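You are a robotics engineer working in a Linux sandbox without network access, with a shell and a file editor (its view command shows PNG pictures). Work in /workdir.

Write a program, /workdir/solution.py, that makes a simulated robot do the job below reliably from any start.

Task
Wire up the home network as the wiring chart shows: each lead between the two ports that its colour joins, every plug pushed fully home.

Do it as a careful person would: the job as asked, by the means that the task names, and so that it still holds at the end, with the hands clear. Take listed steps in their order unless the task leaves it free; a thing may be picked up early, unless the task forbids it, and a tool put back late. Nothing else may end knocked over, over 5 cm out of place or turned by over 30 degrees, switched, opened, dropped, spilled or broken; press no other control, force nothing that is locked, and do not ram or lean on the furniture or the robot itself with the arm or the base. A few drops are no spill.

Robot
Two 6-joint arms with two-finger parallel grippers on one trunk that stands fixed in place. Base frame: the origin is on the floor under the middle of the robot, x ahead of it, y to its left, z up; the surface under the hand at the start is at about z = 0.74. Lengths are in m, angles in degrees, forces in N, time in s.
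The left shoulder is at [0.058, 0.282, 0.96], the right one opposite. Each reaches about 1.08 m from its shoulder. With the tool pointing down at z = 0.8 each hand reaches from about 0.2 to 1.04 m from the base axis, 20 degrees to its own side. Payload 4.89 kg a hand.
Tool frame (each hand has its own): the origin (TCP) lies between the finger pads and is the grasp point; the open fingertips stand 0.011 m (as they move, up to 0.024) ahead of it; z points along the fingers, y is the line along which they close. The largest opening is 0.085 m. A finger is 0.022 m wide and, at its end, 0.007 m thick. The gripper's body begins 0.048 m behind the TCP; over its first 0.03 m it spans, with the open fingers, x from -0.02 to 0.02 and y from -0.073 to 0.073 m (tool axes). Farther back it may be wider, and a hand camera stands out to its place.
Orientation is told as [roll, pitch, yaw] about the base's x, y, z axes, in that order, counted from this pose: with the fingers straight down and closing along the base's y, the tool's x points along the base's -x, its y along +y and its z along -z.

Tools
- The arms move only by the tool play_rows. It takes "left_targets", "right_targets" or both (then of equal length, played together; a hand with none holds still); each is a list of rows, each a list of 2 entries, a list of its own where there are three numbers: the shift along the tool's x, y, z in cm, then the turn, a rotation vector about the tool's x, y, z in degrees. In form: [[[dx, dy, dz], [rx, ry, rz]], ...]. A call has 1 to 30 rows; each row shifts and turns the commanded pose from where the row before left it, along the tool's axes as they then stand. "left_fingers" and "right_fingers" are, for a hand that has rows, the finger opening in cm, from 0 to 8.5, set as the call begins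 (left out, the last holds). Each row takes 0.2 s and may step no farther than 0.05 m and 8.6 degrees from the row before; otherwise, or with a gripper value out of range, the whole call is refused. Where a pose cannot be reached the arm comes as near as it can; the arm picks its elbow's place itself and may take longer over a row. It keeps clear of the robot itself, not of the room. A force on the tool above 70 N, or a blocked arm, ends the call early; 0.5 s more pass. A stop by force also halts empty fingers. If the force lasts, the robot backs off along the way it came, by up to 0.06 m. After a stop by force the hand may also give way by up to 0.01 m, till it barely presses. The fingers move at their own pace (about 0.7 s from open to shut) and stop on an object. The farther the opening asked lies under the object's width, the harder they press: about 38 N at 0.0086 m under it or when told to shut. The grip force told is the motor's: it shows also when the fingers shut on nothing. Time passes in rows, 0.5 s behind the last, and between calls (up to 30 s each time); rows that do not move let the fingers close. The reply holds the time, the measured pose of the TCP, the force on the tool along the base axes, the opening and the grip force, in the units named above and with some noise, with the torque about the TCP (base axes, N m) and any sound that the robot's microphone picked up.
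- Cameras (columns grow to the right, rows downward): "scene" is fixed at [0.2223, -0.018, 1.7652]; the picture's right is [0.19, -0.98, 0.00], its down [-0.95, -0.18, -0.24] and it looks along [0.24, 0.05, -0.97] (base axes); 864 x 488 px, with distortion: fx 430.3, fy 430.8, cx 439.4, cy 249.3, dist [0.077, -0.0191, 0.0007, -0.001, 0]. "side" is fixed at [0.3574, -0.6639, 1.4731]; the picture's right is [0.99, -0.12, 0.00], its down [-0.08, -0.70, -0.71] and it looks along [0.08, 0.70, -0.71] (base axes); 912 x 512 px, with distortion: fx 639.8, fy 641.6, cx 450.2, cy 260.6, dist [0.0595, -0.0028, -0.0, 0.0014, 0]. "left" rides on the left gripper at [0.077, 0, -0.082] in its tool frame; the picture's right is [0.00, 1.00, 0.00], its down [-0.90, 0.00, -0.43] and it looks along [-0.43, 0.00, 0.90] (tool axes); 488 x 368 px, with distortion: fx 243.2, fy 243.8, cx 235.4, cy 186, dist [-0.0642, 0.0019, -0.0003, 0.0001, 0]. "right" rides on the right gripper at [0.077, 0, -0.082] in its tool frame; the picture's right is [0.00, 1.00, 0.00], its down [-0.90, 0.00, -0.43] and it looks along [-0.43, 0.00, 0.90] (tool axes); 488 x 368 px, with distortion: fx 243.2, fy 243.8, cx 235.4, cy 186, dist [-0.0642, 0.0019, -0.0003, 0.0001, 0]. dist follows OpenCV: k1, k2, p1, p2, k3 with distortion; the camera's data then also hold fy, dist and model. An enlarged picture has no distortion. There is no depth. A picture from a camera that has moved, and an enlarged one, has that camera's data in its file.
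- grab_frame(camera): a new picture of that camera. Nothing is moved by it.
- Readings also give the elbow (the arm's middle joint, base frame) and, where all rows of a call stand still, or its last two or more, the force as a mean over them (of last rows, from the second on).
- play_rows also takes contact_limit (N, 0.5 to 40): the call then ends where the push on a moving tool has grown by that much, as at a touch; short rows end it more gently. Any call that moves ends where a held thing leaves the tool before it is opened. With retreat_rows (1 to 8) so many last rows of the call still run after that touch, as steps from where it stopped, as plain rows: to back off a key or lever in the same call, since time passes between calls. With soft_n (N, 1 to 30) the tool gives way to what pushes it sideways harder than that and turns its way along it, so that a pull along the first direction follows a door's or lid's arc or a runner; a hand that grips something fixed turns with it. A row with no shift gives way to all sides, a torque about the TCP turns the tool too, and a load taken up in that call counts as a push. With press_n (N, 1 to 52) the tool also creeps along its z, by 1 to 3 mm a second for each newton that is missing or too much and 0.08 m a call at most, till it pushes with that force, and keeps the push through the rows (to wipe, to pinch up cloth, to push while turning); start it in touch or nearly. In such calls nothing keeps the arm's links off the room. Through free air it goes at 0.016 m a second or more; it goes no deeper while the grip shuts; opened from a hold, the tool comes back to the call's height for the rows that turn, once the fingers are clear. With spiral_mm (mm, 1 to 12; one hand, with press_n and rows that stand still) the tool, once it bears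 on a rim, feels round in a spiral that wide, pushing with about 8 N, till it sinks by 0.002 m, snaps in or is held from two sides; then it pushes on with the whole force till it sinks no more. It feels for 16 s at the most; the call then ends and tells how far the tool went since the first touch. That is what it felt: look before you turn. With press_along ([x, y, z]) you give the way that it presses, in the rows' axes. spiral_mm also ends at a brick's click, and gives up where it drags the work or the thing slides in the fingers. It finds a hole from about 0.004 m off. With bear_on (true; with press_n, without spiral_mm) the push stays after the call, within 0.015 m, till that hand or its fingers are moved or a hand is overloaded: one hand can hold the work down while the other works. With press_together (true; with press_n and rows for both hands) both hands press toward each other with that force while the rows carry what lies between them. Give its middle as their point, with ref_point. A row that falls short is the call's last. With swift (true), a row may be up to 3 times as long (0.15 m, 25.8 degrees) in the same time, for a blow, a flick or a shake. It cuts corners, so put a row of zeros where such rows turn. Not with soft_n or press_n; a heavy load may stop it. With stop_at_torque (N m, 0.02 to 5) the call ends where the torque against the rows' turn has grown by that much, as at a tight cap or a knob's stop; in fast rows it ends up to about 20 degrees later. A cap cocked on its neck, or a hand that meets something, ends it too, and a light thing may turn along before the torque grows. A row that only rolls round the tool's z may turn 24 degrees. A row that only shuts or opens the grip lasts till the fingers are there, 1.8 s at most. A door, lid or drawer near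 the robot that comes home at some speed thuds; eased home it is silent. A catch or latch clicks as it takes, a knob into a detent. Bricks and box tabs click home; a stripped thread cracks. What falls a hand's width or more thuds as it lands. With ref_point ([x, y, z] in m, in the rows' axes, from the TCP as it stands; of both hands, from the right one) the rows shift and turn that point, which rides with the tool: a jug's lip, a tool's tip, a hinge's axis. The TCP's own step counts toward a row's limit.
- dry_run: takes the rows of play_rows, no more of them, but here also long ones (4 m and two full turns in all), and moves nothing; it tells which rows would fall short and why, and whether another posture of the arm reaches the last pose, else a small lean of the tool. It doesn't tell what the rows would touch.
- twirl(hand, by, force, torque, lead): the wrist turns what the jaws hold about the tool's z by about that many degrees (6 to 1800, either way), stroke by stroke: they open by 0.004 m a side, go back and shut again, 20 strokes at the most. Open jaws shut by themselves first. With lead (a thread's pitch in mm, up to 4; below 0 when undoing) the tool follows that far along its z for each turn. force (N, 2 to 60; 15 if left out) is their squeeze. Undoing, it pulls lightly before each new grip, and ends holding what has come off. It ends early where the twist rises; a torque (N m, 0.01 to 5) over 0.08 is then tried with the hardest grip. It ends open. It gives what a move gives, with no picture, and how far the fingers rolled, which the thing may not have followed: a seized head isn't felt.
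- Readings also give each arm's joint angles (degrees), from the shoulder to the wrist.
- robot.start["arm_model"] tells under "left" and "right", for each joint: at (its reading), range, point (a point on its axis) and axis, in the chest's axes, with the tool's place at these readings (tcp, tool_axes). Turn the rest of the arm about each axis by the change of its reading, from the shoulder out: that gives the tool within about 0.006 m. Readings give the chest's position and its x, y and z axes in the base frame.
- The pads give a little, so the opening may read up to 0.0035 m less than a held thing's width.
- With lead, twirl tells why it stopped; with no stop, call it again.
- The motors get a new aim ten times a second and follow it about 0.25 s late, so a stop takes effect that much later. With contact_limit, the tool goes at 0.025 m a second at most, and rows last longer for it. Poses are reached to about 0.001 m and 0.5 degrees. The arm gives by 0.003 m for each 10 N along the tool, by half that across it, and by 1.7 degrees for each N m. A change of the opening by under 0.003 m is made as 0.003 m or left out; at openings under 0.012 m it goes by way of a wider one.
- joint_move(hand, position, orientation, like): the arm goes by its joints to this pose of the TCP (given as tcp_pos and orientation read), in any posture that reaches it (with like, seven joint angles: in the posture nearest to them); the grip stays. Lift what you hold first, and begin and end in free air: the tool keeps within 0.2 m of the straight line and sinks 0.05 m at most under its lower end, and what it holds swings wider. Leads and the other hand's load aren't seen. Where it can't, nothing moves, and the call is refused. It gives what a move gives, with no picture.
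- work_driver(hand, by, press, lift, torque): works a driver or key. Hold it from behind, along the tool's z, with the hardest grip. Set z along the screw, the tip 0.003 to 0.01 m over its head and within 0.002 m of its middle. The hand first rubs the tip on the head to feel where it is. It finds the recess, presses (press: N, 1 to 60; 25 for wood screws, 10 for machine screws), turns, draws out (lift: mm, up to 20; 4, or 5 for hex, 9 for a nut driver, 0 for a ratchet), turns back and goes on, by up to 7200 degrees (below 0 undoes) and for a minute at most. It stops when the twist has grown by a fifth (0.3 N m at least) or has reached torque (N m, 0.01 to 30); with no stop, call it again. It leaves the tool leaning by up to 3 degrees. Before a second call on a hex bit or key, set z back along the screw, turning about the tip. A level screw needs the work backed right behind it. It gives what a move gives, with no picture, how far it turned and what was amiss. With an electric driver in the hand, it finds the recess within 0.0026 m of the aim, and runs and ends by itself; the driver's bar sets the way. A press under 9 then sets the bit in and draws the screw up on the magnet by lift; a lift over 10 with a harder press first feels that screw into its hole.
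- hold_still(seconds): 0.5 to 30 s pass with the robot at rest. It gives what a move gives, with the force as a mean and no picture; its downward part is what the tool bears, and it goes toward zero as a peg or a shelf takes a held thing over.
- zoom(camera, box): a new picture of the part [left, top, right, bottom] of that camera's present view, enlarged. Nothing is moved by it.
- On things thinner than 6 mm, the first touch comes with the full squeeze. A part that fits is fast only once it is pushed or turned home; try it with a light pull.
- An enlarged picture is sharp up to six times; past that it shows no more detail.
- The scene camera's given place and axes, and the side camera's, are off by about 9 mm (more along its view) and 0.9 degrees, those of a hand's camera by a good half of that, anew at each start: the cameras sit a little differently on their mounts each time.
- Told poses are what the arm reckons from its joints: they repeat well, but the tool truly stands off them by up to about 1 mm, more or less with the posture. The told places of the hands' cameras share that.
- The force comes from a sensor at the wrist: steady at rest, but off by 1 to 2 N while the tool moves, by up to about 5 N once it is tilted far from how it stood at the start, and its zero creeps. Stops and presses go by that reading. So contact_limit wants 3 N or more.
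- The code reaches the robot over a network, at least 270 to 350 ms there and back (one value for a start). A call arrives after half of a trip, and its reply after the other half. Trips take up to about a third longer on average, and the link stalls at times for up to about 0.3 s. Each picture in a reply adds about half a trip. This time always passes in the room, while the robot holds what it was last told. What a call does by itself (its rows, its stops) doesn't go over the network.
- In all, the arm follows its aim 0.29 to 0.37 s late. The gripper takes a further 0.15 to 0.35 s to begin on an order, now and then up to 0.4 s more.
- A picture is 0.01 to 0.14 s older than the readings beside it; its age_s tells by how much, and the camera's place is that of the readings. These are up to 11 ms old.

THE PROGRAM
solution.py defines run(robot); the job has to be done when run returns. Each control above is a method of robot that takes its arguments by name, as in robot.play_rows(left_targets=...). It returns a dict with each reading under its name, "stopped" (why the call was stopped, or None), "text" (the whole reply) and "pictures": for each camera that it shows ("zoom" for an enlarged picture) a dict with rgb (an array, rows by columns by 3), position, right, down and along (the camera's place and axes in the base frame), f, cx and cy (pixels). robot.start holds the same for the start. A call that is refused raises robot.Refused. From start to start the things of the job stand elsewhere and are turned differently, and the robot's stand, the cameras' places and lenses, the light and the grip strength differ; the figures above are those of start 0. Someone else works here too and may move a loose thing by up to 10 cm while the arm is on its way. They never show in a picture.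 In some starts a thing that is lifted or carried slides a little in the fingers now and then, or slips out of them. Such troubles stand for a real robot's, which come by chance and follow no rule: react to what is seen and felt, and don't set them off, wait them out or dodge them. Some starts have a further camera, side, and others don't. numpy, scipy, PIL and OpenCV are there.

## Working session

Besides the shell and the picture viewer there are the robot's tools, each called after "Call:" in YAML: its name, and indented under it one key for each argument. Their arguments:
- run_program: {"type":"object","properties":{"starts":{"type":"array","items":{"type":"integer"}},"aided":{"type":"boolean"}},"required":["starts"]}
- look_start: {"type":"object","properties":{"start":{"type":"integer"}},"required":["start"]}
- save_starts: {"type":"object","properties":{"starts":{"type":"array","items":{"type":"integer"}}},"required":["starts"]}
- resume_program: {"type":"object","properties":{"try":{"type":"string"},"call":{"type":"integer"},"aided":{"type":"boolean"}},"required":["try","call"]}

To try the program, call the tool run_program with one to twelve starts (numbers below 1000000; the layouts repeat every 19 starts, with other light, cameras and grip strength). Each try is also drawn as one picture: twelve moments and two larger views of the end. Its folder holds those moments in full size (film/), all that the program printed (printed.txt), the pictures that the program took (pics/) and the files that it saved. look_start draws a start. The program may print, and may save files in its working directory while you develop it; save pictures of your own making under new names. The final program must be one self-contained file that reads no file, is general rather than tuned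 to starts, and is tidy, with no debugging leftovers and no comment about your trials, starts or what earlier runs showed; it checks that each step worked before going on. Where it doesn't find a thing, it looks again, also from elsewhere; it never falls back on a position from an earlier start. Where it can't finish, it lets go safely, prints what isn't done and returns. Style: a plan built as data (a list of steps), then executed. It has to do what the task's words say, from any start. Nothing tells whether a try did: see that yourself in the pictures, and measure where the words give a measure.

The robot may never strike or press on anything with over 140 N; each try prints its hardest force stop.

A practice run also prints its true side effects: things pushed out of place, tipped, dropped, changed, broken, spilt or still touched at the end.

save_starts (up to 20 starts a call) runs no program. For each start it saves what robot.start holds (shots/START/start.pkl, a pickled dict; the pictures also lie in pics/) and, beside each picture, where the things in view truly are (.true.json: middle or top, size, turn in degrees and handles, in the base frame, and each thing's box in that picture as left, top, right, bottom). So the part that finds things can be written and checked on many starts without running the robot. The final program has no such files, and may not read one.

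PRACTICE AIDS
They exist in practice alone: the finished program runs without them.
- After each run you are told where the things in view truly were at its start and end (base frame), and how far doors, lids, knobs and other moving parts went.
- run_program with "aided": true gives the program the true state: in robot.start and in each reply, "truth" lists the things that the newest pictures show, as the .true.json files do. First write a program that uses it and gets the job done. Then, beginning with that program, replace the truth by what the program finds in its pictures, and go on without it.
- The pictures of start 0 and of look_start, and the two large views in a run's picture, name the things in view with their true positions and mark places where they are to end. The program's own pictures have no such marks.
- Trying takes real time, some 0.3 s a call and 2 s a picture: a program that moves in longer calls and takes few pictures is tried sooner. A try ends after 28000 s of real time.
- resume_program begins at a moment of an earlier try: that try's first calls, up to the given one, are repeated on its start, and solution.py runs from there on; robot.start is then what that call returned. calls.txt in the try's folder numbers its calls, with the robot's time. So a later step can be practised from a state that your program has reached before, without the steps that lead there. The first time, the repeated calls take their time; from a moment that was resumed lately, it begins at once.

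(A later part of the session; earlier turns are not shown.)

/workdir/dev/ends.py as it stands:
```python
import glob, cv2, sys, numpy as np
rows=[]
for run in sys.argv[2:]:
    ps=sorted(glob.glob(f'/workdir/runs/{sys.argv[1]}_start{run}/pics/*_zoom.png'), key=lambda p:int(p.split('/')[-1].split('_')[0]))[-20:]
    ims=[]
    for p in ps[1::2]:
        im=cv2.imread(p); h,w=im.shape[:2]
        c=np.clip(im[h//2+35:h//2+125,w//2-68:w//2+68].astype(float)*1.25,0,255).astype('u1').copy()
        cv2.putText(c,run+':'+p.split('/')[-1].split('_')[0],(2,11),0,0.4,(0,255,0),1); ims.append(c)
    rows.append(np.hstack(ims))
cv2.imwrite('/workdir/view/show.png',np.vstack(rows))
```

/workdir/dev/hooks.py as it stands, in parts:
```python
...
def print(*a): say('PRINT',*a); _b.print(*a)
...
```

Call:
run_program:
  starts: [172,207,161,151,148,118,119,120,140,122,124,127]

```text
start 172: the program ran to its end; ended at 1767 s after 659 calls; force stops 0; side effects: none; picture: runs/071_start172/film.png
truly, at the start (base frame, m): black lead middle [0.48, 0.158, 0.743]; black plug middle [0.463, 0.298, 0.746], turned 4.0 degrees; black plug middle [0.504, 0.297, 0.746], turned -2.0 degrees; red lead middle [0.312, -0.026, 0.742]; red plug middle [0.339, -0.165, 0.746], turned -161.0 degrees; red plug middle [0.377, -0.151, 0.746], turned -161.0 degrees; white lead middle [0.353, 0.173, 0.742]; white plug middle [0.382, 0.311, 0.745], turned -20.0 degrees; white plug middle [0.419, 0.298, 0.746], turned -20.0 degrees; blue lead middle [0.494, -0.092, 0.742]; blue plug middle [0.49, -0.235, 0.746], turned -173.0 degrees; blue plug middle [0.529, -0.23, 0.746], turned -173.0 degrees; yellow lead middle [0.53, 0.161, 0.744]; yellow plug middle [0.606, 0.284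, 0.746], turned -37.0 degrees; yellow plug middle [0.639, 0.251, 0.746], turned -43.0 degrees; main board middle [0.573, -0.425, 0.769], turned -90.0 degrees
truly, at the end (base frame, m): black lead middle [0.602, 0.115, 0.777]; black plug middle [0.645, 0.15, 0.786], turned 91.0 degrees; black plug middle [0.645, 0.276, 0.786], turned 92.0 degrees; red lead middle [0.516, 0.043, 0.766]; red plug middle [0.645, 0.105, 0.786], turned -90.0 degrees; red plug middle [0.645, -0.015, 0.786], turned -90.0 degrees; white lead middle [0.562, -0.086, 0.776]; white plug middle [0.644, 0.059, 0.786], turned -89.0 degrees; white plug middle [0.645, -0.22, 0.786], turned -90.0 degrees; blue lead middle [0.55, 0.085, 0.764]; blue plug middle [0.646, 0.233, 0.786], turned -90.0 degrees; blue plug middle [0.646, -0.058, 0.786], turned -90.0 degrees; yellow lead middle [0.586, -0.106, 0.773]; yellow plug middle [0.646, -0.101, 0.786], turned -92.0 degrees; yellow plug middle [0.646, -0.262, 0.786], turned 89.0 degrees
All five leads are wired as the chart shows.

start 207: the program ran to its end; ended at 1859 s after 705 calls; force stops 1, the hardest at 70 N; side effects: none; picture: runs/071_start207/film.png
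truly, at the start (base frame, m): black lead middle [0.477, 0.193, 0.744]; black plug middle [0.402, 0.312, 0.746], turned 21.0 degrees; black plug middle [0.44, 0.33, 0.746], turned 26.0 degrees; red lead middle [0.322, -0.035, 0.742]; red plug middle [0.3, -0.174, 0.746], turned 179.0 degrees; red plug middle [0.34, -0.175, 0.746], turned 179.0 degrees; white lead middle [0.252, 0.217, 0.739]; white plug middle [0.299, 0.35, 0.745], turned -28.0 degrees; white plug middle [0.334, 0.332, 0.746], turned -28.0 degrees; blue lead middle [0.561, 0.028, 0.742]; blue plug middle [0.513, -0.107, 0.746], turned 169.0 degrees; blue plug middle [0.552, -0.115, 0.746], turned 169.0 degrees; yellow lead middle [0.5, 0.228, 0.743]; yellow plug middle [0.555, 0.359, 0.746], turned -30.0 degrees; yellow plug middle [0.59, 0.339, 0.746], turned -31.0 degrees; wiring chart middle [0.839, 0.065, 0.948], turned -90.0 degrees
truly, at the end (base frame, m): black lead middle [0.535, 0.181, 0.773]; black plug middle [0.595, 0.327, 0.786], turned 91.0 degrees; black plug middle [0.594, 0.2, 0.785], turned 91.0 degrees; red lead middle [0.466, 0.091, 0.762]; red plug middle [0.595, 0.155, 0.786], turned -90.0 degrees; red plug middle [0.595, 0.035, 0.786], turned -90.0 degrees; white lead middle [0.51, -0.033, 0.765]; white plug middle [0.594, 0.11, 0.786], turned -89.0 degrees; white plug middle [0.595, -0.17, 0.786], turned -90.0 degrees; blue lead middle [0.526, 0.128, 0.757]; blue plug middle [0.596, 0.283, 0.786], turned -88.0 degrees; blue plug middle [0.596, -0.008, 0.786], turned -91.0 degrees; yellow lead middle [0.545, -0.044, 0.771]; yellow plug middle [0.596, -0.052, 0.786], turned -92.0 degrees; yellow plug middle [0.596, -0.212, 0.786], turned -91.0 degrees
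All five leads are wired as the chart shows.

start 161: the program ran to its end; ended at 2749 s after 1077 calls; force stops 0; side effects: none; picture: runs/071_start161/film.png
truly, at the start (base frame, m): black lead middle [0.499, 0.079, 0.742]; black plug middle [0.418, 0.195, 0.746], turned 27.0 degrees; black plug middle [0.454, 0.213, 0.746], turned 27.0 degrees; red lead middle [0.468, -0.078, 0.743]; red plug middle [0.444, -0.217, 0.746], turned 178.0 degrees; red plug middle [0.484, -0.219, 0.746], turned 178.0 degrees; white lead middle [0.374, -0.009, 0.742]; white plug middle [0.297, 0.11, 0.745], turned 25.0 degrees; white plug middle [0.333, 0.127, 0.746], turned 25.0 degrees; blue lead middle [0.445, -0.162, 0.767]; blue plug middle [0.461, -0.293, 0.746], turned -165.0 degrees; blue plug middle [0.5, -0.283, 0.746], turned -166.0 degrees; yellow lead middle [0.596, 0.089, 0.788]; yellow plug middle [0.531, 0.192, 0.746], turned 23.0 degrees; yellow plug middle [0.568, 0.207, 0.746], turned 23.0 degrees; folded red t-shirt middle [0.444, 0.461, 0.792], turned -90.0 degrees
truly, at the end (base frame, m): black lead middle [0.471, 0.153, 0.76]; black plug middle [0.595, 0.1, 0.786], turned -90.0 degrees; black plug middle [0.595, 0.227, 0.786], turned -90.0 degrees; red lead middle [0.49, -0.049, 0.763]; red plug middle [0.595, 0.055, 0.785], turned -90.0 degrees; red plug middle [0.595, -0.065, 0.786], turned -90.0 degrees; white lead middle [0.506, -0.111, 0.776]; white plug middle [0.594, 0.01, 0.786], turned -91.0 degrees; white plug middle [0.594, -0.269, 0.786], turned 56.0 degrees; blue lead middle [0.527, 0.025, 0.783]; blue plug middle [0.596, 0.183, 0.786], turned -90.0 degrees; blue plug middle [0.596, -0.107, 0.786], turned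 88.0 degrees; yellow lead middle [0.587, -0.212, 0.794]; yellow plug middle [0.596, -0.152, 0.786], turned -90.0 degrees; yellow plug middle [0.596, -0.312, 0.786], turned -90.0 degrees
connect_next blue: the plug is not in yet
connect blue, modem LAN: the lead is caught
All five leads are wired as the chart shows.

start 151: the program ran to its end; ended at 2338 s after 938 calls; force stops 0; side effects: none; picture: runs/071_start151/film.png
truly, at the start (base frame, m): black lead middle [0.468, 0.174, 0.744]; black plug middle [0.376, 0.282, 0.746], turned 32.0 degrees; black plug middle [0.41, 0.303, 0.746], turned 32.0 degrees; red lead middle [0.234, -0.029, 0.742]; red plug middle [0.259, -0.167, 0.746], turned -162.0 degrees; red plug middle [0.298, -0.156, 0.746], turned -160.0 degrees; white lead middle [0.286, 0.107, 0.742]; white plug middle [0.291, 0.248, 0.745], turned -11.0 degrees; white plug middle [0.33, 0.24, 0.746], turned -11.0 degrees; blue lead middle [0.474, 0.026, 0.742]; blue plug middle [0.442, -0.114, 0.746], turned 175.0 degrees; blue plug middle [0.482, -0.118, 0.746], turned 175.0 degrees; yellow lead middle [0.53, 0.124, 0.745]; yellow plug middle [0.499, 0.252, 0.746], turned 23.0 degrees; yellow plug middle [0.535, 0.269, 0.746], turned 24.0 degrees; wiring chart middle [0.791, 0.071, 0.948], turned -89.0 degrees
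truly, at the end (base frame, m): black lead middle [0.422, 0.252, 0.759]; black plug middle [0.545, 0.2, 0.786], turned -90.0 degrees; black plug middle [0.545, 0.327, 0.786], turned -90.0 degrees; red lead middle [0.449, 0.04, 0.765]; red plug middle [0.545, 0.155, 0.786], turned -89.0 degrees; red plug middle [0.545, 0.035, 0.786], turned -90.0 degrees; white lead middle [0.47, -0.04, 0.763]; white plug middle [0.544, 0.11, 0.786], turned -88.0 degrees; white plug middle [0.545, -0.17, 0.786], turned -91.0 degrees; blue lead middle [0.473, 0.111, 0.772]; blue plug middle [0.546, 0.283, 0.786], turned -89.0 degrees; blue plug middle [0.546, -0.008, 0.786], turned -91.0 degrees; yellow lead middle [0.482, -0.069, 0.781]; yellow plug middle [0.546, -0.051, 0.786], turned -92.0 degrees; yellow plug middle [0.546, -0.212, 0.786], turned 90.0 degrees
connect_next yellow: the fingertips did not meet the plug
connect_next yellow: the plug has moved
connect_next yellow: the fingertips did not meet the plug
connect_next yellow: the plug is not in yet
All five leads are wired as the chart shows.

start 148: the program ran to its end; ended at 1793 s after 697 calls; force stops 0; side effects: none; picture: runs/071_start148/film.png
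truly, at the start (base frame, m): black lead middle [0.586, 0.134, 0.742]; black plug middle [0.581, 0.275, 0.746], turned -6.0 degrees; black plug middle [0.621, 0.271, 0.746], turned -6.0 degrees; red lead middle [0.369, 0.016, 0.742]; red plug middle [0.384, -0.125, 0.746], turned -166.0 degrees; red plug middle [0.423, -0.114, 0.746], turned -166.0 degrees; white lead middle [0.392, 0.174, 0.744]; white plug middle [0.409, 0.314, 0.745], turned -14.0 degrees; white plug middle [0.447, 0.304, 0.746], turned -13.0 degrees; blue lead middle [0.638, 0.023, 0.742]; blue plug middle [0.617, -0.119, 0.746], turned 180.0 degrees; blue plug middle [0.657, -0.119, 0.746], turned 180.0 degrees; yellow lead middle [0.606, 0.224, 0.744]; yellow plug middle [0.573, 0.362, 0.746], turned 2.0 degrees; yellow plug middle [0.613, 0.364, 0.746], turned 2.0 degrees; spacer middle [0.448, -0.291, 0.746], turned 90.0 degrees
truly, at the end (base frame, m): black lead middle [0.56, 0.266, 0.76]; black plug middle [0.695, 0.327, 0.786], turned -90.0 degrees; black plug middle [0.695, 0.2, 0.786], turned -90.0 degrees; red lead middle [0.566, 0.093, 0.765]; red plug middle [0.695, 0.155, 0.786], turned -90.0 degrees; red plug middle [0.695, 0.035, 0.786], turned -90.0 degrees; white lead middle [0.61, -0.037, 0.777]; white plug middle [0.694, 0.109, 0.786], turned -88.0 degrees; white plug middle [0.694, -0.17, 0.786], turned -91.0 degrees; blue lead middle [0.605, 0.137, 0.768]; blue plug middle [0.696, 0.283, 0.786], turned -88.0 degrees; blue plug middle [0.696, -0.008, 0.786], turned -91.0 degrees; yellow lead middle [0.591, -0.101, 0.766]; yellow plug middle [0.696, -0.212, 0.786], turned 90.0 degrees; yellow plug middle [0.696, -0.052, 0.786], turned -89.0 degrees
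All five leads are wired as the chart shows.

start 118: the program ran to its end; ended at 1474 s after 581 calls; force stops 0; side effects: none; picture: runs/071_start118/film.png
truly, at the start (base frame, m): black lead middle [0.397, 0.149, 0.742]; black plug middle [0.425, 0.288, 0.746], turned -19.0 degrees; black plug middle [0.462, 0.275, 0.746], turned -19.0 degrees; red lead middle [0.374, -0.025, 0.744]; red plug middle [0.338, -0.161, 0.746], turned 174.0 degrees; red plug middle [0.377, -0.166, 0.746], turned 174.0 degrees; white lead middle [0.328, 0.163, 0.742]; white plug middle [0.339, 0.304, 0.745], turned -13.0 degrees; white plug middle [0.378, 0.296, 0.746], turned -13.0 degrees; blue lead middle [0.523, -0.143, 0.742]; blue plug middle [0.431, -0.252, 0.746], turned 148.0 degrees; blue plug middle [0.464, -0.273, 0.746], turned 148.0 degrees; yellow lead middle [0.538, 0.049, 0.742]; yellow plug middle [0.502, 0.178, 0.746], turned 23.0 degrees; yellow plug middle [0.538, 0.194, 0.746], turned 23.0 degrees; wiring chart middle [0.839, 0.015, 0.948], turned -90.0 degrees
truly, at the end (base frame, m): black lead middle [0.467, 0.216, 0.761]; black plug middle [0.595, 0.15, 0.786], turned -90.0 degrees; black plug middle [0.595, 0.277, 0.786], turned -90.0 degrees; red lead middle [0.467, 0.039, 0.761]; red plug middle [0.595, 0.105, 0.786], turned -89.0 degrees; red plug middle [0.595, -0.015, 0.786], turned -90.0 degrees; white lead middle [0.507, -0.084, 0.77]; white plug middle [0.594, 0.059, 0.786], turned -88.0 degrees; white plug middle [0.595, -0.22, 0.786], turned -90.0 degrees; blue lead middle [0.559, 0.077, 0.756]; blue plug middle [0.596, 0.233, 0.786], turned -90.0 degrees; blue plug middle [0.596, -0.058, 0.786], turned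 -90.0 degrees; yellow lead middle [0.539, -0.135, 0.769]; yellow plug middle [0.596, -0.262, 0.786], turned 90.0 degrees; yellow plug middle [0.596, -0.102, 0.786], turned -90.0 degrees
connect_next white: the lead is caught
All five leads are wired as the chart shows.

start 119: the program ran to its end; ended at 1294 s after 504 calls; force stops 0; side effects: none; picture: runs/071_start119/film.png
truly, at the start (base frame, m): black lead middle [0.509, 0.088, 0.744]; black plug middle [0.414, 0.193, 0.746], turned 33.0 degrees; black plug middle [0.448, 0.216, 0.746], turned 33.0 degrees; red lead middle [0.233, -0.155, 0.727]; red plug middle [0.288, -0.283, 0.746], turned -148.0 degrees; red plug middle [0.322, -0.261, 0.746], turned -147.0 degrees; white lead middle [0.441, 0.149, 0.743]; white plug middle [0.347, 0.255, 0.745], turned 32.0 degrees; white plug middle [0.381, 0.276, 0.746], turned 32.0 degrees; blue lead middle [0.457, -0.044, 0.742]; blue plug middle [0.406, -0.179, 0.746], turned 167.0 degrees; blue plug middle [0.446, -0.186, 0.746], turned 167.0 degrees; yellow lead middle [0.562, 0.045, 0.744]; yellow plug middle [0.509, 0.175, 0.746], turned 17.0 degrees; yellow plug middle [0.548, 0.187, 0.746], turned 17.0 degrees; wiring chart middle [0.843, 0.016, 0.948], turned -91.0 degrees
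truly, at the end (base frame, m): black lead middle [0.524, 0.151, 0.76]; black plug middle [0.595, 0.15, 0.786], turned -90.0 degrees; black plug middle [0.595, 0.277, 0.786], turned -89.0 degrees; red lead middle [0.466, 0.042, 0.765]; red plug middle [0.595, 0.105, 0.786], turned -90.0 degrees; red plug middle [0.595, -0.015, 0.786], turned -90.0 degrees; white lead middle [0.526, -0.044, 0.778]; white plug middle [0.594, 0.06, 0.786], turned -92.0 degrees; white plug middle [0.594, -0.219, 0.786], turned -92.0 degrees; blue lead middle [0.528, 0.064, 0.77]; blue plug middle [0.596, 0.233, 0.786], turned -89.0 degrees; blue plug middle [0.596, -0.058, 0.786], turned -90.0 degrees; yellow lead middle [0.521, -0.189, 0.763]; yellow plug middle [0.596, -0.102, 0.786], turned -89.0 degrees; yellow plug middle [0.596, -0.262, 0.786], turned -90.0 degrees
All five leads are wired as the chart shows.

start 120: the program ran to its end; ended at 1515 s after 612 calls; force stops 0; side effects: none; picture: runs/071_start120/film.png
truly, at the start (base frame, m): black lead middle [0.453, 0.135, 0.742]; black plug middle [0.448, 0.276, 0.746], turned -6.0 degrees; black plug middle [0.487, 0.272, 0.746], turned -6.0 degrees; red lead middle [0.318, -0.142, 0.742]; red plug middle [0.361, -0.276, 0.746], turned -154.0 degrees; red plug middle [0.397, -0.259, 0.746], turned -154.0 degrees; white lead middle [0.348, 0.108, 0.742]; white plug middle [0.339, 0.248, 0.745], turned -5.0 degrees; white plug middle [0.379, 0.246, 0.746], turned -5.0 degrees; blue lead middle [0.552, -0.003, 0.742]; blue plug middle [0.533, -0.146, 0.746], turned 179.0 degrees; blue plug middle [0.573, -0.143, 0.746], turned -180.0 degrees; yellow lead middle [0.58, 0.173, 0.743]; yellow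 plug middle [0.556, 0.313, 0.746], turned 1.0 degrees; yellow plug middle [0.596, 0.316, 0.746], turned 3.0 degrees; folded red t-shirt middle [0.494, 0.511, 0.792], turned -90.0 degrees
truly, at the end (base frame, m): black lead middle [0.517, 0.216, 0.762]; black plug middle [0.645, 0.15, 0.786], turned -90.0 degrees; black plug middle [0.645, 0.277, 0.786], turned -90.0 degrees; red lead middle [0.516, 0.042, 0.765]; red plug middle [0.645, 0.105, 0.786], turned -90.0 degrees; red plug middle [0.645, -0.015, 0.786], turned -90.0 degrees; white lead middle [0.565, -0.087, 0.771]; white plug middle [0.644, 0.059, 0.786], turned -88.0 degrees; white plug middle [0.645, -0.22, 0.786], turned -90.0 degrees; blue lead middle [0.527, 0.091, 0.761]; blue plug middle [0.646, -0.058, 0.786], turned -90.0 degrees; blue plug middle [0.646, 0.233, 0.786], turned -90.0 degrees; yellow lead middle [0.522, -0.181, 0.762]; yellow plug middle [0.646, -0.262, 0.786], turned -90.0 degrees; yellow plug middle [0.646, -0.102, 0.786], turned -90.0 degrees
All five leads are wired as the chart shows.

start 140: the program ran to its end; ended at 1361 s after 542 calls; force stops 0; side effects: none; picture: runs/071_start140/film.png
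truly, at the start (base frame, m): black lead middle [0.417, 0.106, 0.743]; black plug middle [0.434, 0.245, 0.746], turned -10.0 degrees; black plug middle [0.473, 0.236, 0.746], turned -11.0 degrees; red lead middle [0.315, -0.107, 0.742]; red plug middle [0.326, -0.248, 0.746], turned -167.0 degrees; red plug middle [0.365, -0.239, 0.746], turned -167.0 degrees; white lead middle [0.442, 0.073, 0.744]; white plug middle [0.349, 0.186, 0.745], turned 23.0 degrees; white plug middle [0.399, 0.203, 0.746], turned 39.0 degrees; blue lead middle [0.513, -0.153, 0.742]; blue plug middle [0.41, -0.254, 0.746], turned 143.0 degrees; blue plug middle [0.443, -0.277, 0.746], turned 143.0 degrees; yellow lead middle [0.577, 0.053, 0.742]; yellow plug middle [0.542, 0.189, 0.746], turned 5.0 degrees; yellow plug middle [0.582, 0.198, 0.746], turned 5.0 degrees; main board middle [0.523, -0.425, 0.769], turned -90.0 degrees
truly, at the end (base frame, m): black lead middle [0.537, 0.119, 0.774]; black plug middle [0.595, 0.277, 0.786], turned -89.0 degrees; black plug middle [0.595, 0.15, 0.786], turned -90.0 degrees; red lead middle [0.466, 0.044, 0.766]; red plug middle [0.595, 0.105, 0.786], turned -90.0 degrees; red plug middle [0.595, -0.015, 0.786], turned -90.0 degrees; white lead middle [0.54, -0.063, 0.779]; white plug middle [0.594, 0.06, 0.786], turned -89.0 degrees; white plug middle [0.595, -0.22, 0.786], turned -91.0 degrees; blue lead middle [0.543, 0.063, 0.755]; blue plug middle [0.596, 0.233, 0.786], turned 90.0 degrees; blue plug middle [0.596, -0.058, 0.786], turned -91.0 degrees; yellow lead middle [0.518, -0.148, 0.768]; yellow plug middle [0.596, -0.102, 0.786], turned -90.0 degrees; yellow plug middle [0.596, -0.262, 0.786], turned -91.0 degrees
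All five leads are wired as the chart shows.

start 122: the program ran to its end; ended at 1446 s after 583 calls; force stops 0; side effects: none; picture: runs/071_start122/film.png
truly, at the start (base frame, m): black lead middle [0.521, 0.223, 0.743]; black plug middle [0.477, 0.358, 0.746], turned 10.0 degrees; black plug middle [0.517, 0.365, 0.746], turned 10.0 degrees; red lead middle [0.475, 0.051, 0.743]; red plug middle [0.413, -0.076, 0.746], turned 162.0 degrees; red plug middle [0.452, -0.088, 0.746], turned 163.0 degrees; white lead middle [0.362, 0.211, 0.742]; white plug middle [0.396, 0.348, 0.745], turned -22.0 degrees; white plug middle [0.433, 0.334, 0.746], turned -22.0 degrees; blue lead middle [0.607, 0.067, 0.742]; blue plug middle [0.543, -0.055, 0.746], turned 152.0 degrees; blue plug middle [0.578, -0.075, 0.746], turned 152.0 degrees; yellow lead middle [0.621, 0.24, 0.744]; yellow plug middle [0.582, 0.372, 0.746], turned 18.0 degrees; yellow plug middle [0.62, 0.384, 0.746], turned 18.0 degrees; folded red t-shirt middle [0.494, 0.611, 0.792], turned -90.0 degrees
truly, at the end (base frame, m): black lead middle [0.526, 0.289, 0.76]; black plug middle [0.645, 0.25, 0.786], turned -90.0 degrees; black plug middle [0.645, 0.377, 0.786], turned -90.0 degrees; red lead middle [0.526, 0.172, 0.763]; red plug middle [0.645, 0.205, 0.786], turned -90.0 degrees; red plug middle [0.645, 0.085, 0.786], turned -91.0 degrees; white lead middle [0.567, 0.013, 0.778]; white plug middle [0.644, 0.16, 0.786], turned -88.0 degrees; white plug middle [0.645, -0.12, 0.786], turned -90.0 degrees; blue lead middle [0.551, 0.194, 0.766]; blue plug middle [0.646, 0.333, 0.786], turned -90.0 degrees; blue plug middle [0.646, 0.042, 0.786], turned -90.0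 degrees; yellow lead middle [0.562, -0.034, 0.763]; yellow plug middle [0.646, -0.002, 0.786], turned -89.0 degrees; yellow plug middle [0.646, -0.162, 0.786], turned -90.0 degrees
All five leads are wired as the chart shows.

start 124: the program ran to its end; ended at 1882 s after 707 calls; force stops 0; side effects: none; picture: runs/071_start124/film.png
truly, at the start (base frame, m): black lead middle [0.494, 0.185, 0.744]; black plug middle [0.449, 0.318, 0.746], turned 12.0 degrees; black plug middle [0.487, 0.327, 0.746], turned 10.0 degrees; red lead middle [0.35, -0.012, 0.742]; red plug middle [0.38, -0.15, 0.746], turned -160.0 degrees; red plug middle [0.418, -0.136, 0.746], turned -160.0 degrees; white lead middle [0.431, 0.223, 0.742]; white plug middle [0.345, 0.338, 0.745], turned 31.0 degrees; white plug middle [0.377, 0.351, 0.746], turned 27.0 degrees; blue lead middle [0.608, -0.015, 0.742]; blue plug middle [0.577, -0.16, 0.746], turned 178.0 degrees; blue plug middle [0.617, -0.152, 0.746], turned 169.0 degrees; yellow lead middle [0.603, 0.12, 0.744]; yellow plug middle [0.589, 0.26, 0.746], turned -5.0 degrees; yellow plug middle [0.629, 0.263, 0.746], turned -2.0 degrees; folded red t-shirt middle [0.494, 0.561, 0.792], turned -90.0 degrees
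truly, at the end (base frame, m): black lead middle [0.517, 0.266, 0.762]; black plug middle [0.645, 0.2, 0.786], turned -90.0 degrees; black plug middle [0.645, 0.327, 0.786], turned -90.0 degrees; red lead middle [0.516, 0.092, 0.764]; red plug middle [0.645, 0.155, 0.786], turned -90.0 degrees; red plug middle [0.645, 0.035, 0.786], turned -91.0 degrees; white lead middle [0.563, -0.038, 0.772]; white plug middle [0.644, 0.11, 0.786], turned -88.0 degrees; white plug middle [0.644, -0.17, 0.785], turned -90.0 degrees; blue lead middle [0.528, 0.142, 0.76]; blue plug middle [0.646, -0.008, 0.786], turned -91.0 degrees; blue plug middle [0.646, 0.283, 0.786], turned -89.0 degrees; yellow lead middle [0.563, -0.082, 0.77]; yellow plug middle [0.646, -0.052, 0.786], turned -89.0 degrees; yellow plug middle [0.646, -0.211, 0.786], turned -92.0 degrees
connect_next blue: the fingers shut on nothing
connect_next blue: the fingers came down on something
All five leads are wired as the chart shows.

start 127: the program ran to its end; ended at 1565 s after 605 calls; force stops 0; side effects: none; picture: runs/071_start127/film.png
truly, at the start (base frame, m): black lead middle [0.423, 0.074, 0.742]; black plug middle [0.362, 0.201, 0.746], turned 17.0 degrees; black plug middle [0.4, 0.213, 0.746], turned 17.0 degrees; red lead middle [0.34, -0.066, 0.743]; red plug middle [0.276, -0.191, 0.746], turned 163.0 degrees; red plug middle [0.314, -0.206, 0.746], turned 161.0 degrees; white lead middle [0.308, 0.008, 0.743]; white plug middle [0.272, 0.144, 0.745], turned 7.0 degrees; white plug middle [0.31, 0.15, 0.746], turned 6.0 degrees; blue lead middle [0.505, -0.151, 0.742]; blue plug middle [0.464, -0.282, 0.746], turned 157.0 degrees; blue plug middle [0.501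, -0.297, 0.746], turned 157.0 degrees; yellow lead middle [0.529, 0.087, 0.742]; yellow plug middle [0.506, 0.228, 0.746], turned 1.0 degrees; yellow plug middle [0.546, 0.229, 0.746], turned 1.0 degrees; wiring chart middle [0.789, -0.041, 0.948], turned -91.0 degrees
truly, at the end (base frame, m): black lead middle [0.42, 0.156, 0.76]; black plug middle [0.545, 0.1, 0.786], turned -90.0 degrees; black plug middle [0.545, 0.227, 0.786], turned -90.0 degrees; red lead middle [0.456, -0.057, 0.775]; red plug middle [0.544, 0.055, 0.787], turned -89.0 degrees; red plug middle [0.545, -0.065, 0.786], turned -90.0 degrees; white lead middle [0.485, -0.102, 0.779]; white plug middle [0.544, 0.01, 0.786], turned -91.0 degrees; white plug middle [0.544, -0.269, 0.786], turned -93.0 degrees; blue lead middle [0.455, 0.001, 0.768]; blue plug middle [0.546, 0.183, 0.786], turned -88.0 degrees; blue plug middle [0.546, -0.108, 0.786], turned -90.0 degrees; yellow lead middle [0.475, -0.183, 0.762]; yellow plug middle [0.547, -0.152, 0.786], turned -90.0 degrees; yellow plug middle [0.547, -0.312, 0.786], turned 90.0 degrees
All five leads are wired as the chart shows.
```

```bash
cd /workdir; cmp solution.py dev/solution_069.py && echo "same as validated"; python dev/ends.py 071 172 207 161 151 148 118 119 120 140 122 124 127
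```

```text
same as validated
```

View /workdir/view/show.png

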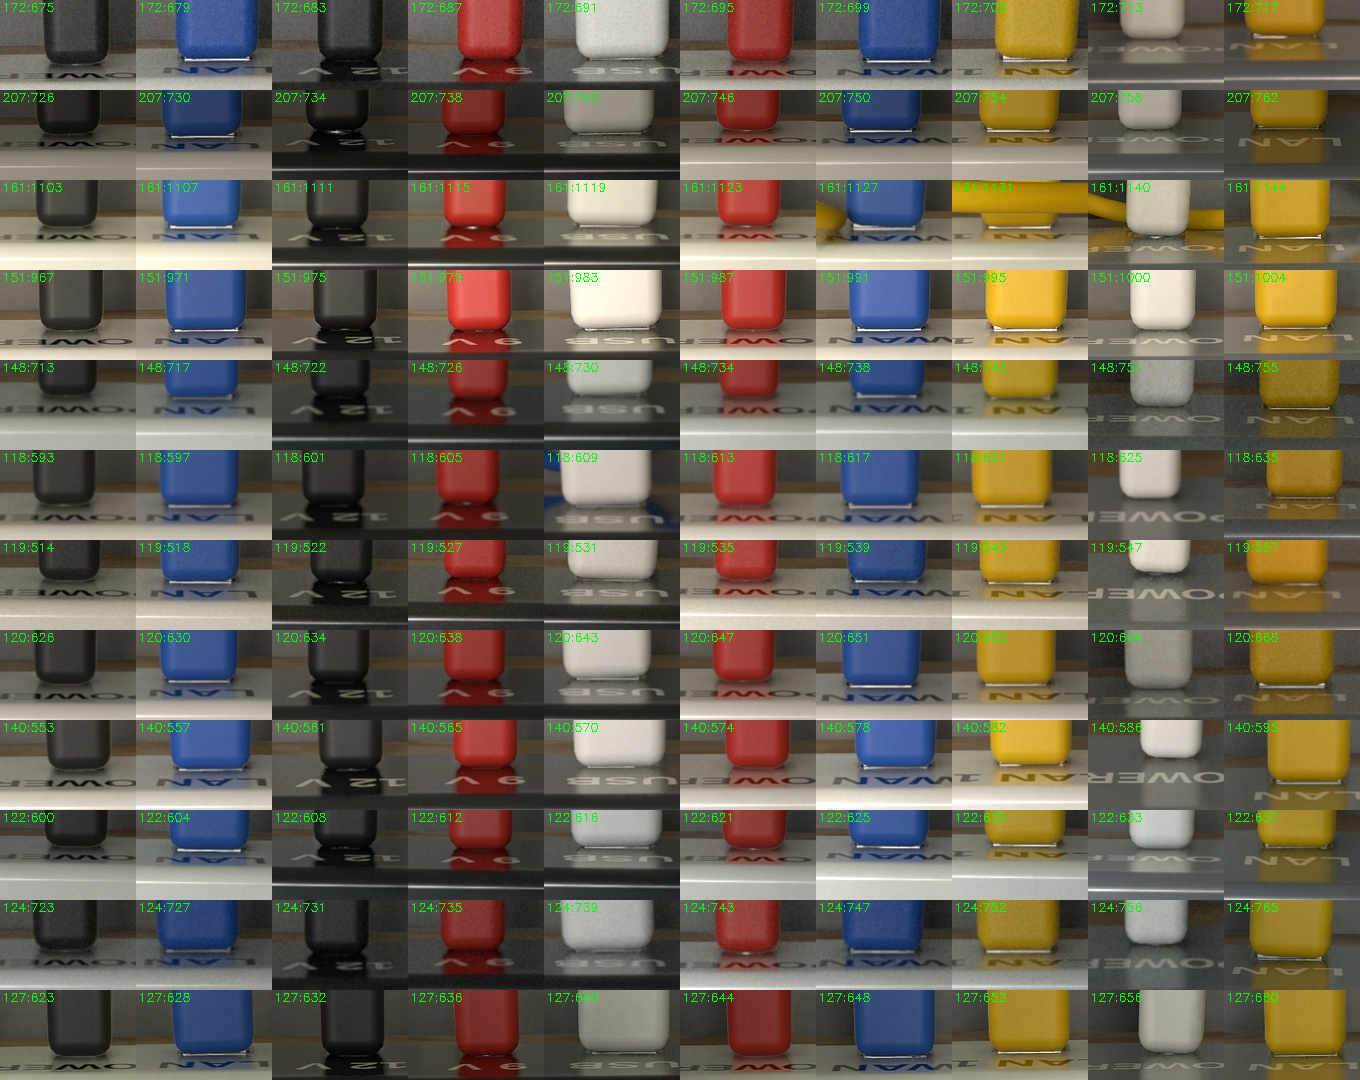

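```bash
cd /workdir; python - <<'EOF'
import glob, cv2, numpy as np
ps=sorted(glob.glob('runs/071_start161/pics/*_zoom.png'), key=lambda p:int(p.split('/')[-1].split('_')[0]))[-4:-2]
cv2.imwrite('view/show.png',np.hstack([cv2.resize(np.clip(cv2.imread(p)*1.2,0,255).astype('u1'),None,fx=1.4,fy=1.4,interpolation=cv2.INTER_CUBIC) for p in ps]))
c=[l.split() for l in open('runs/071_start207/calls.txt')]
t=[float(x[1]) for x in c]; out=[]; cur=[]
for i,x in enumerate(c):
    if x[-1]=='zoom':
        if len(cur)>=5: out.append(cur)
        cur=[]
    else: cur.append((int(x[0]),round(t[i]-t[i-1],1)))
for g in out[2:]: print(g[0][0],'-',g[-1][0],' '.join(str(d) for _,d in g))
EOF
```

```text
66 - 74 5.2 4.2 3.2 1.2 7.1 6.6 4.5 7.9 3.0
83 - 92 4.6 4.3 2.8 1.2 7.0 7.1 1.8 4.5 8.0 3.2
101 - 109 5.3 4.2 3.2 1.2 7.1 2.4 4.5 8.0 2.8
118 - 126 5.3 4.2 3.2 1.1 7.0 3.1 4.5 7.9 3.1
149 - 162 2.1 1.3 1.5 1.9 1.2 5.1 1.8 1.8 1.8 1.8 1.2 2.2 3.3 1.4
185 - 197 2.1 1.4 1.2 1.9 1.8 1.8 1.8 1.9 1.8 1.1 2.3 3.3 1.4
216 - 224 3.6 4.2 3.1 1.2 7.1 1.5 4.6 7.9 3.9
238 - 247 1.4 4.8 1.8 2.4 2.5 7.8 2.2 4.2 8.0 4.6
265 - 278 2.0 1.5 1.4 1.9 1.3 4.8 1.8 1.7 1.8 1.8 1.3 2.2 3.4 2.0
301 - 315 2.0 1.4 1.2 1.8 1.8 1.2 5.8 1.7 1.8 1.8 1.9 1.2 2.2 3.3 2.1
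334 - 341 3.2 4.4 3.0 1.2 3.9 4.5 8.0 4.8
355 - 364 1.4 4.8 1.8 2.4 2.4 3.7 2.3 4.3 7.9 2.4
378 - 387 1.4 4.8 1.8 2.4 2.4 4.6 2.2 4.4 8.0 3.4
406 - 417 2.1 1.4 1.4 1.9 1.8 1.8 1.8 1.8 1.2 2.2 3.2 1.7
435 - 444 1.3 4.4 1.8 2.2 2.1 3.1 2.2 4.4 8.0 4.6
453 - 461 6.2 4.0 3.4 1.3 7.0 1.6 4.5 7.9 3.2
474 - 478 2.8 2.2 4.9 12.9 3.8
480 - 491 2.2 1.4 1.3 1.7 1.8 1.8 1.8 1.8 1.2 2.6 3.5 1.5
519 - 530 2.1 1.4 1.4 1.8 1.8 1.8 1.8 2.0 1.2 2.2 3.4 2.0
540 - 544 4.3 3.2 3.4 3.2 4.3
558 - 570 2.2 1.3 1.4 1.8 1.8 1.8 1.9 1.8 1.8 1.2 2.1 3.4 2.0
608 - 619 2.2 1.4 1.2 1.9 1.8 1.8 1.8 1.8 1.2 2.4 3.3 1.5
642 - 653 1.9 1.4 1.2 1.9 1.7 1.8 1.8 1.8 1.1 2.9 3.4 2.1
657 - 662 7.4 2.4 3.6 4.1 4.0 4.8
```

View /workdir/view/show.png

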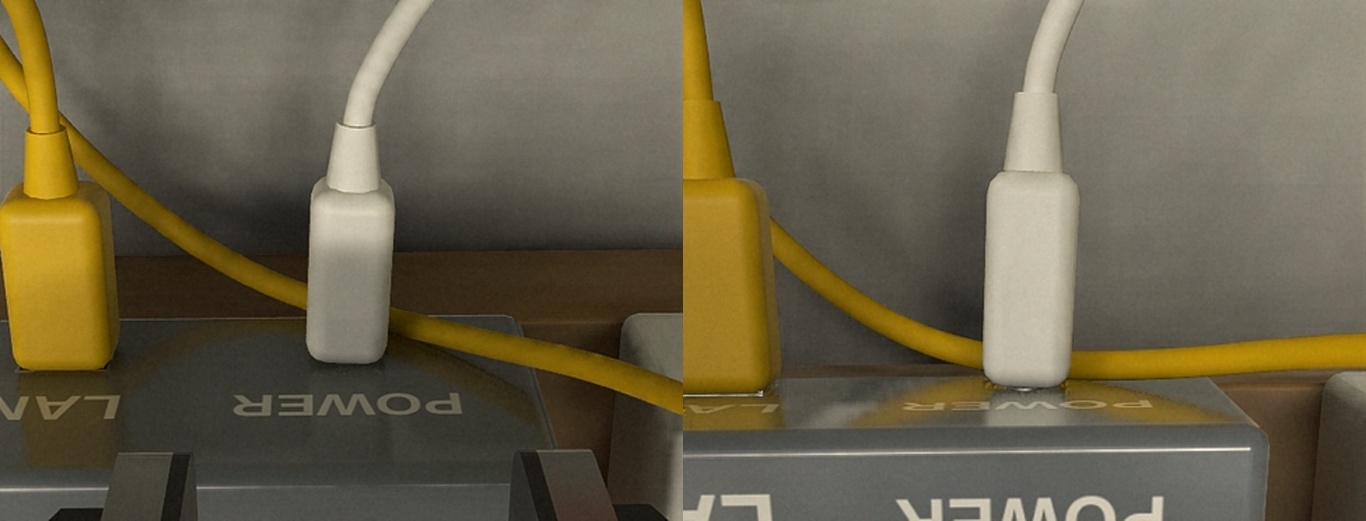

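```bash
cd /workdir; printf 'def run(robot):\n    print("\\n".join(l for l in robot.start["text"].split("\\n") if "stop" in l or "tcp_pos" in l or "force" in l or "orient" in l))\n' > solution.py
```

```text
(no output)
```

Call:
resume_program:
  try: "071_start207"
  call: 338

```text
start 207: the program ran to its end; ended at 923 s after 0 calls; force stops 1, the hardest at 70 N; side effects: none; picture: runs/072_start207/film.png
truly, at the start (base frame, m): black lead middle [0.477, 0.193, 0.744]; black plug middle [0.402, 0.312, 0.746], turned 21.0 degrees; black plug middle [0.44, 0.33, 0.746], turned 26.0 degrees; red lead middle [0.322, -0.035, 0.742]; red plug middle [0.3, -0.174, 0.746], turned 179.0 degrees; red plug middle [0.34, -0.175, 0.746], turned 179.0 degrees; white lead middle [0.252, 0.217, 0.739]; white plug middle [0.299, 0.35, 0.745], turned -28.0 degrees; white plug middle [0.334, 0.332, 0.746], turned -28.0 degrees; blue lead middle [0.561, 0.028, 0.742]; blue plug middle [0.513, -0.107, 0.746], turned 169.0 degrees; blue plug middle [0.552, -0.115, 0.746], turned 169.0 degrees; yellow lead middle [0.5, 0.228, 0.743]; yellow plug middle [0.555, 0.359, 0.746], turned -30.0 degrees; yellow plug middle [0.59, 0.339, 0.746], turned -31.0 degrees; wiring chart middle [0.839, 0.065, 0.948], turned -90.0 degrees
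truly, at the end (base frame, m): black lead middle [0.468, 0.083, 0.751]; black plug middle [0.353, 0.146, 0.746], turned -128.0 degrees; black plug middle [0.365, 0.163, 0.746], turned -150.0 degrees; red lead middle [0.322, -0.035, 0.742]; red plug middle [0.3, -0.174, 0.746], turned 179.0 degrees; red plug middle [0.34, -0.175, 0.746], turned 179.0 degrees; white lead middle [0.252, 0.217, 0.739]; white plug middle [0.299, 0.35, 0.745], turned -28.0 degrees; white plug middle [0.334, 0.332, 0.746], turned -28.0 degrees; blue lead middle [0.531, 0.118, 0.762]; blue plug middle [0.596, 0.283, 0.786], turned -89.0 degrees; blue plug middle [0.596, -0.008, 0.786], turned -90.0 degrees; yellow lead middle [0.527, -0.053, 0.76]; yellow plug middle [0.596, -0.052, 0.786], turned -91.0 degrees; yellow plug middle [0.596, -0.212, 0.786], turned -90.0 degrees; folded white t-shirt middle [0.45, 0.555, 0.771], turned -89.0 degrees
left_tcp_pos: [0.3482, 0.1462, 0.7757]
left_orientation: [0.0, -0.1, 131.7]
left_ft_force: [-0.3, 0.3, 0.3]
left_finger_force: 33.4
right_tcp_pos: [-0.0185, -0.8197, 1.2196]
right_orientation: [0.1, 0.0, -80.1]
right_ft_force: [-0.1, 0.3, 0.5]
right_finger_force: 0.0
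stops so far: 1, the hardest at 70 N
stopped in row 16 (left hand): the force on the tool passed its limit at 70 N (the readings are from after the stop); the commanded pose is now the measured one
```

```bash
cd /workdir; cp dev/solution_069.py solution.py; cmp solution.py runs/071_start207/solution.py && echo "restored: identical to the program that was tried"
```

```text
restored: identical to the program that was tried
```

```bash
cd /workdir; cmp solution.py runs/071_start127/solution.py && cmp solution.py runs/069_start153/solution.py && echo "solution.py = the program of both batches"; python -m py_compile solution.py && wc -l solution.py; grep -nE "open\(|pickle|truth|np\.load|imread|imwrite|print\(" solution.py; echo; for d in runs/069_start* runs/071_start*; do n=$(grep -vc "All five" $d/printed.txt); [ $n -gt 0 ] && echo -n "${d##*start}:$n "; done; echo; cat runs/069_start*/printed.txt runs/071_start*/printed.txt | sed 's/^[^:]*: //' | sort | uniq -c
```

```text
solution.py = the program of both batches
1684 solution.py
1382:            if self.is_open(spot) and max(self.reach(hand, place, name) for hand in self.hands.values()) > 0.02:
1388:    def is_open(self, point):
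1406:        ways = [way for way in heading(np.array(turns)) * [0.05, 0.04, 0.0] if self.is_open(plug.middle + frame @ way)]
1437:            if self.hand.slack(pos, angles) > 0.015 and self.is_open(pos):
1654:                print(f"{step} {', '.join(arguments)}: {setback}")
1682:        print(f"Not done: the {colour} lead is not home in {name}.")
1684:        print("All five leads are wired as the chart shows.")

126:1 129:1 142:2 153:2 188:11 98:1 118:1 124:2 151:4 161:2 
     24 All five leads are wired as the chart shows.
      6 no loose plug where one seemed to lie
      7 the fingers came down on something
      2 the fingers shut on nothing
      2 the fingertips did not meet the plug
      4 the lead is caught
      3 the plug has moved
      3 the plug is not in yet
```

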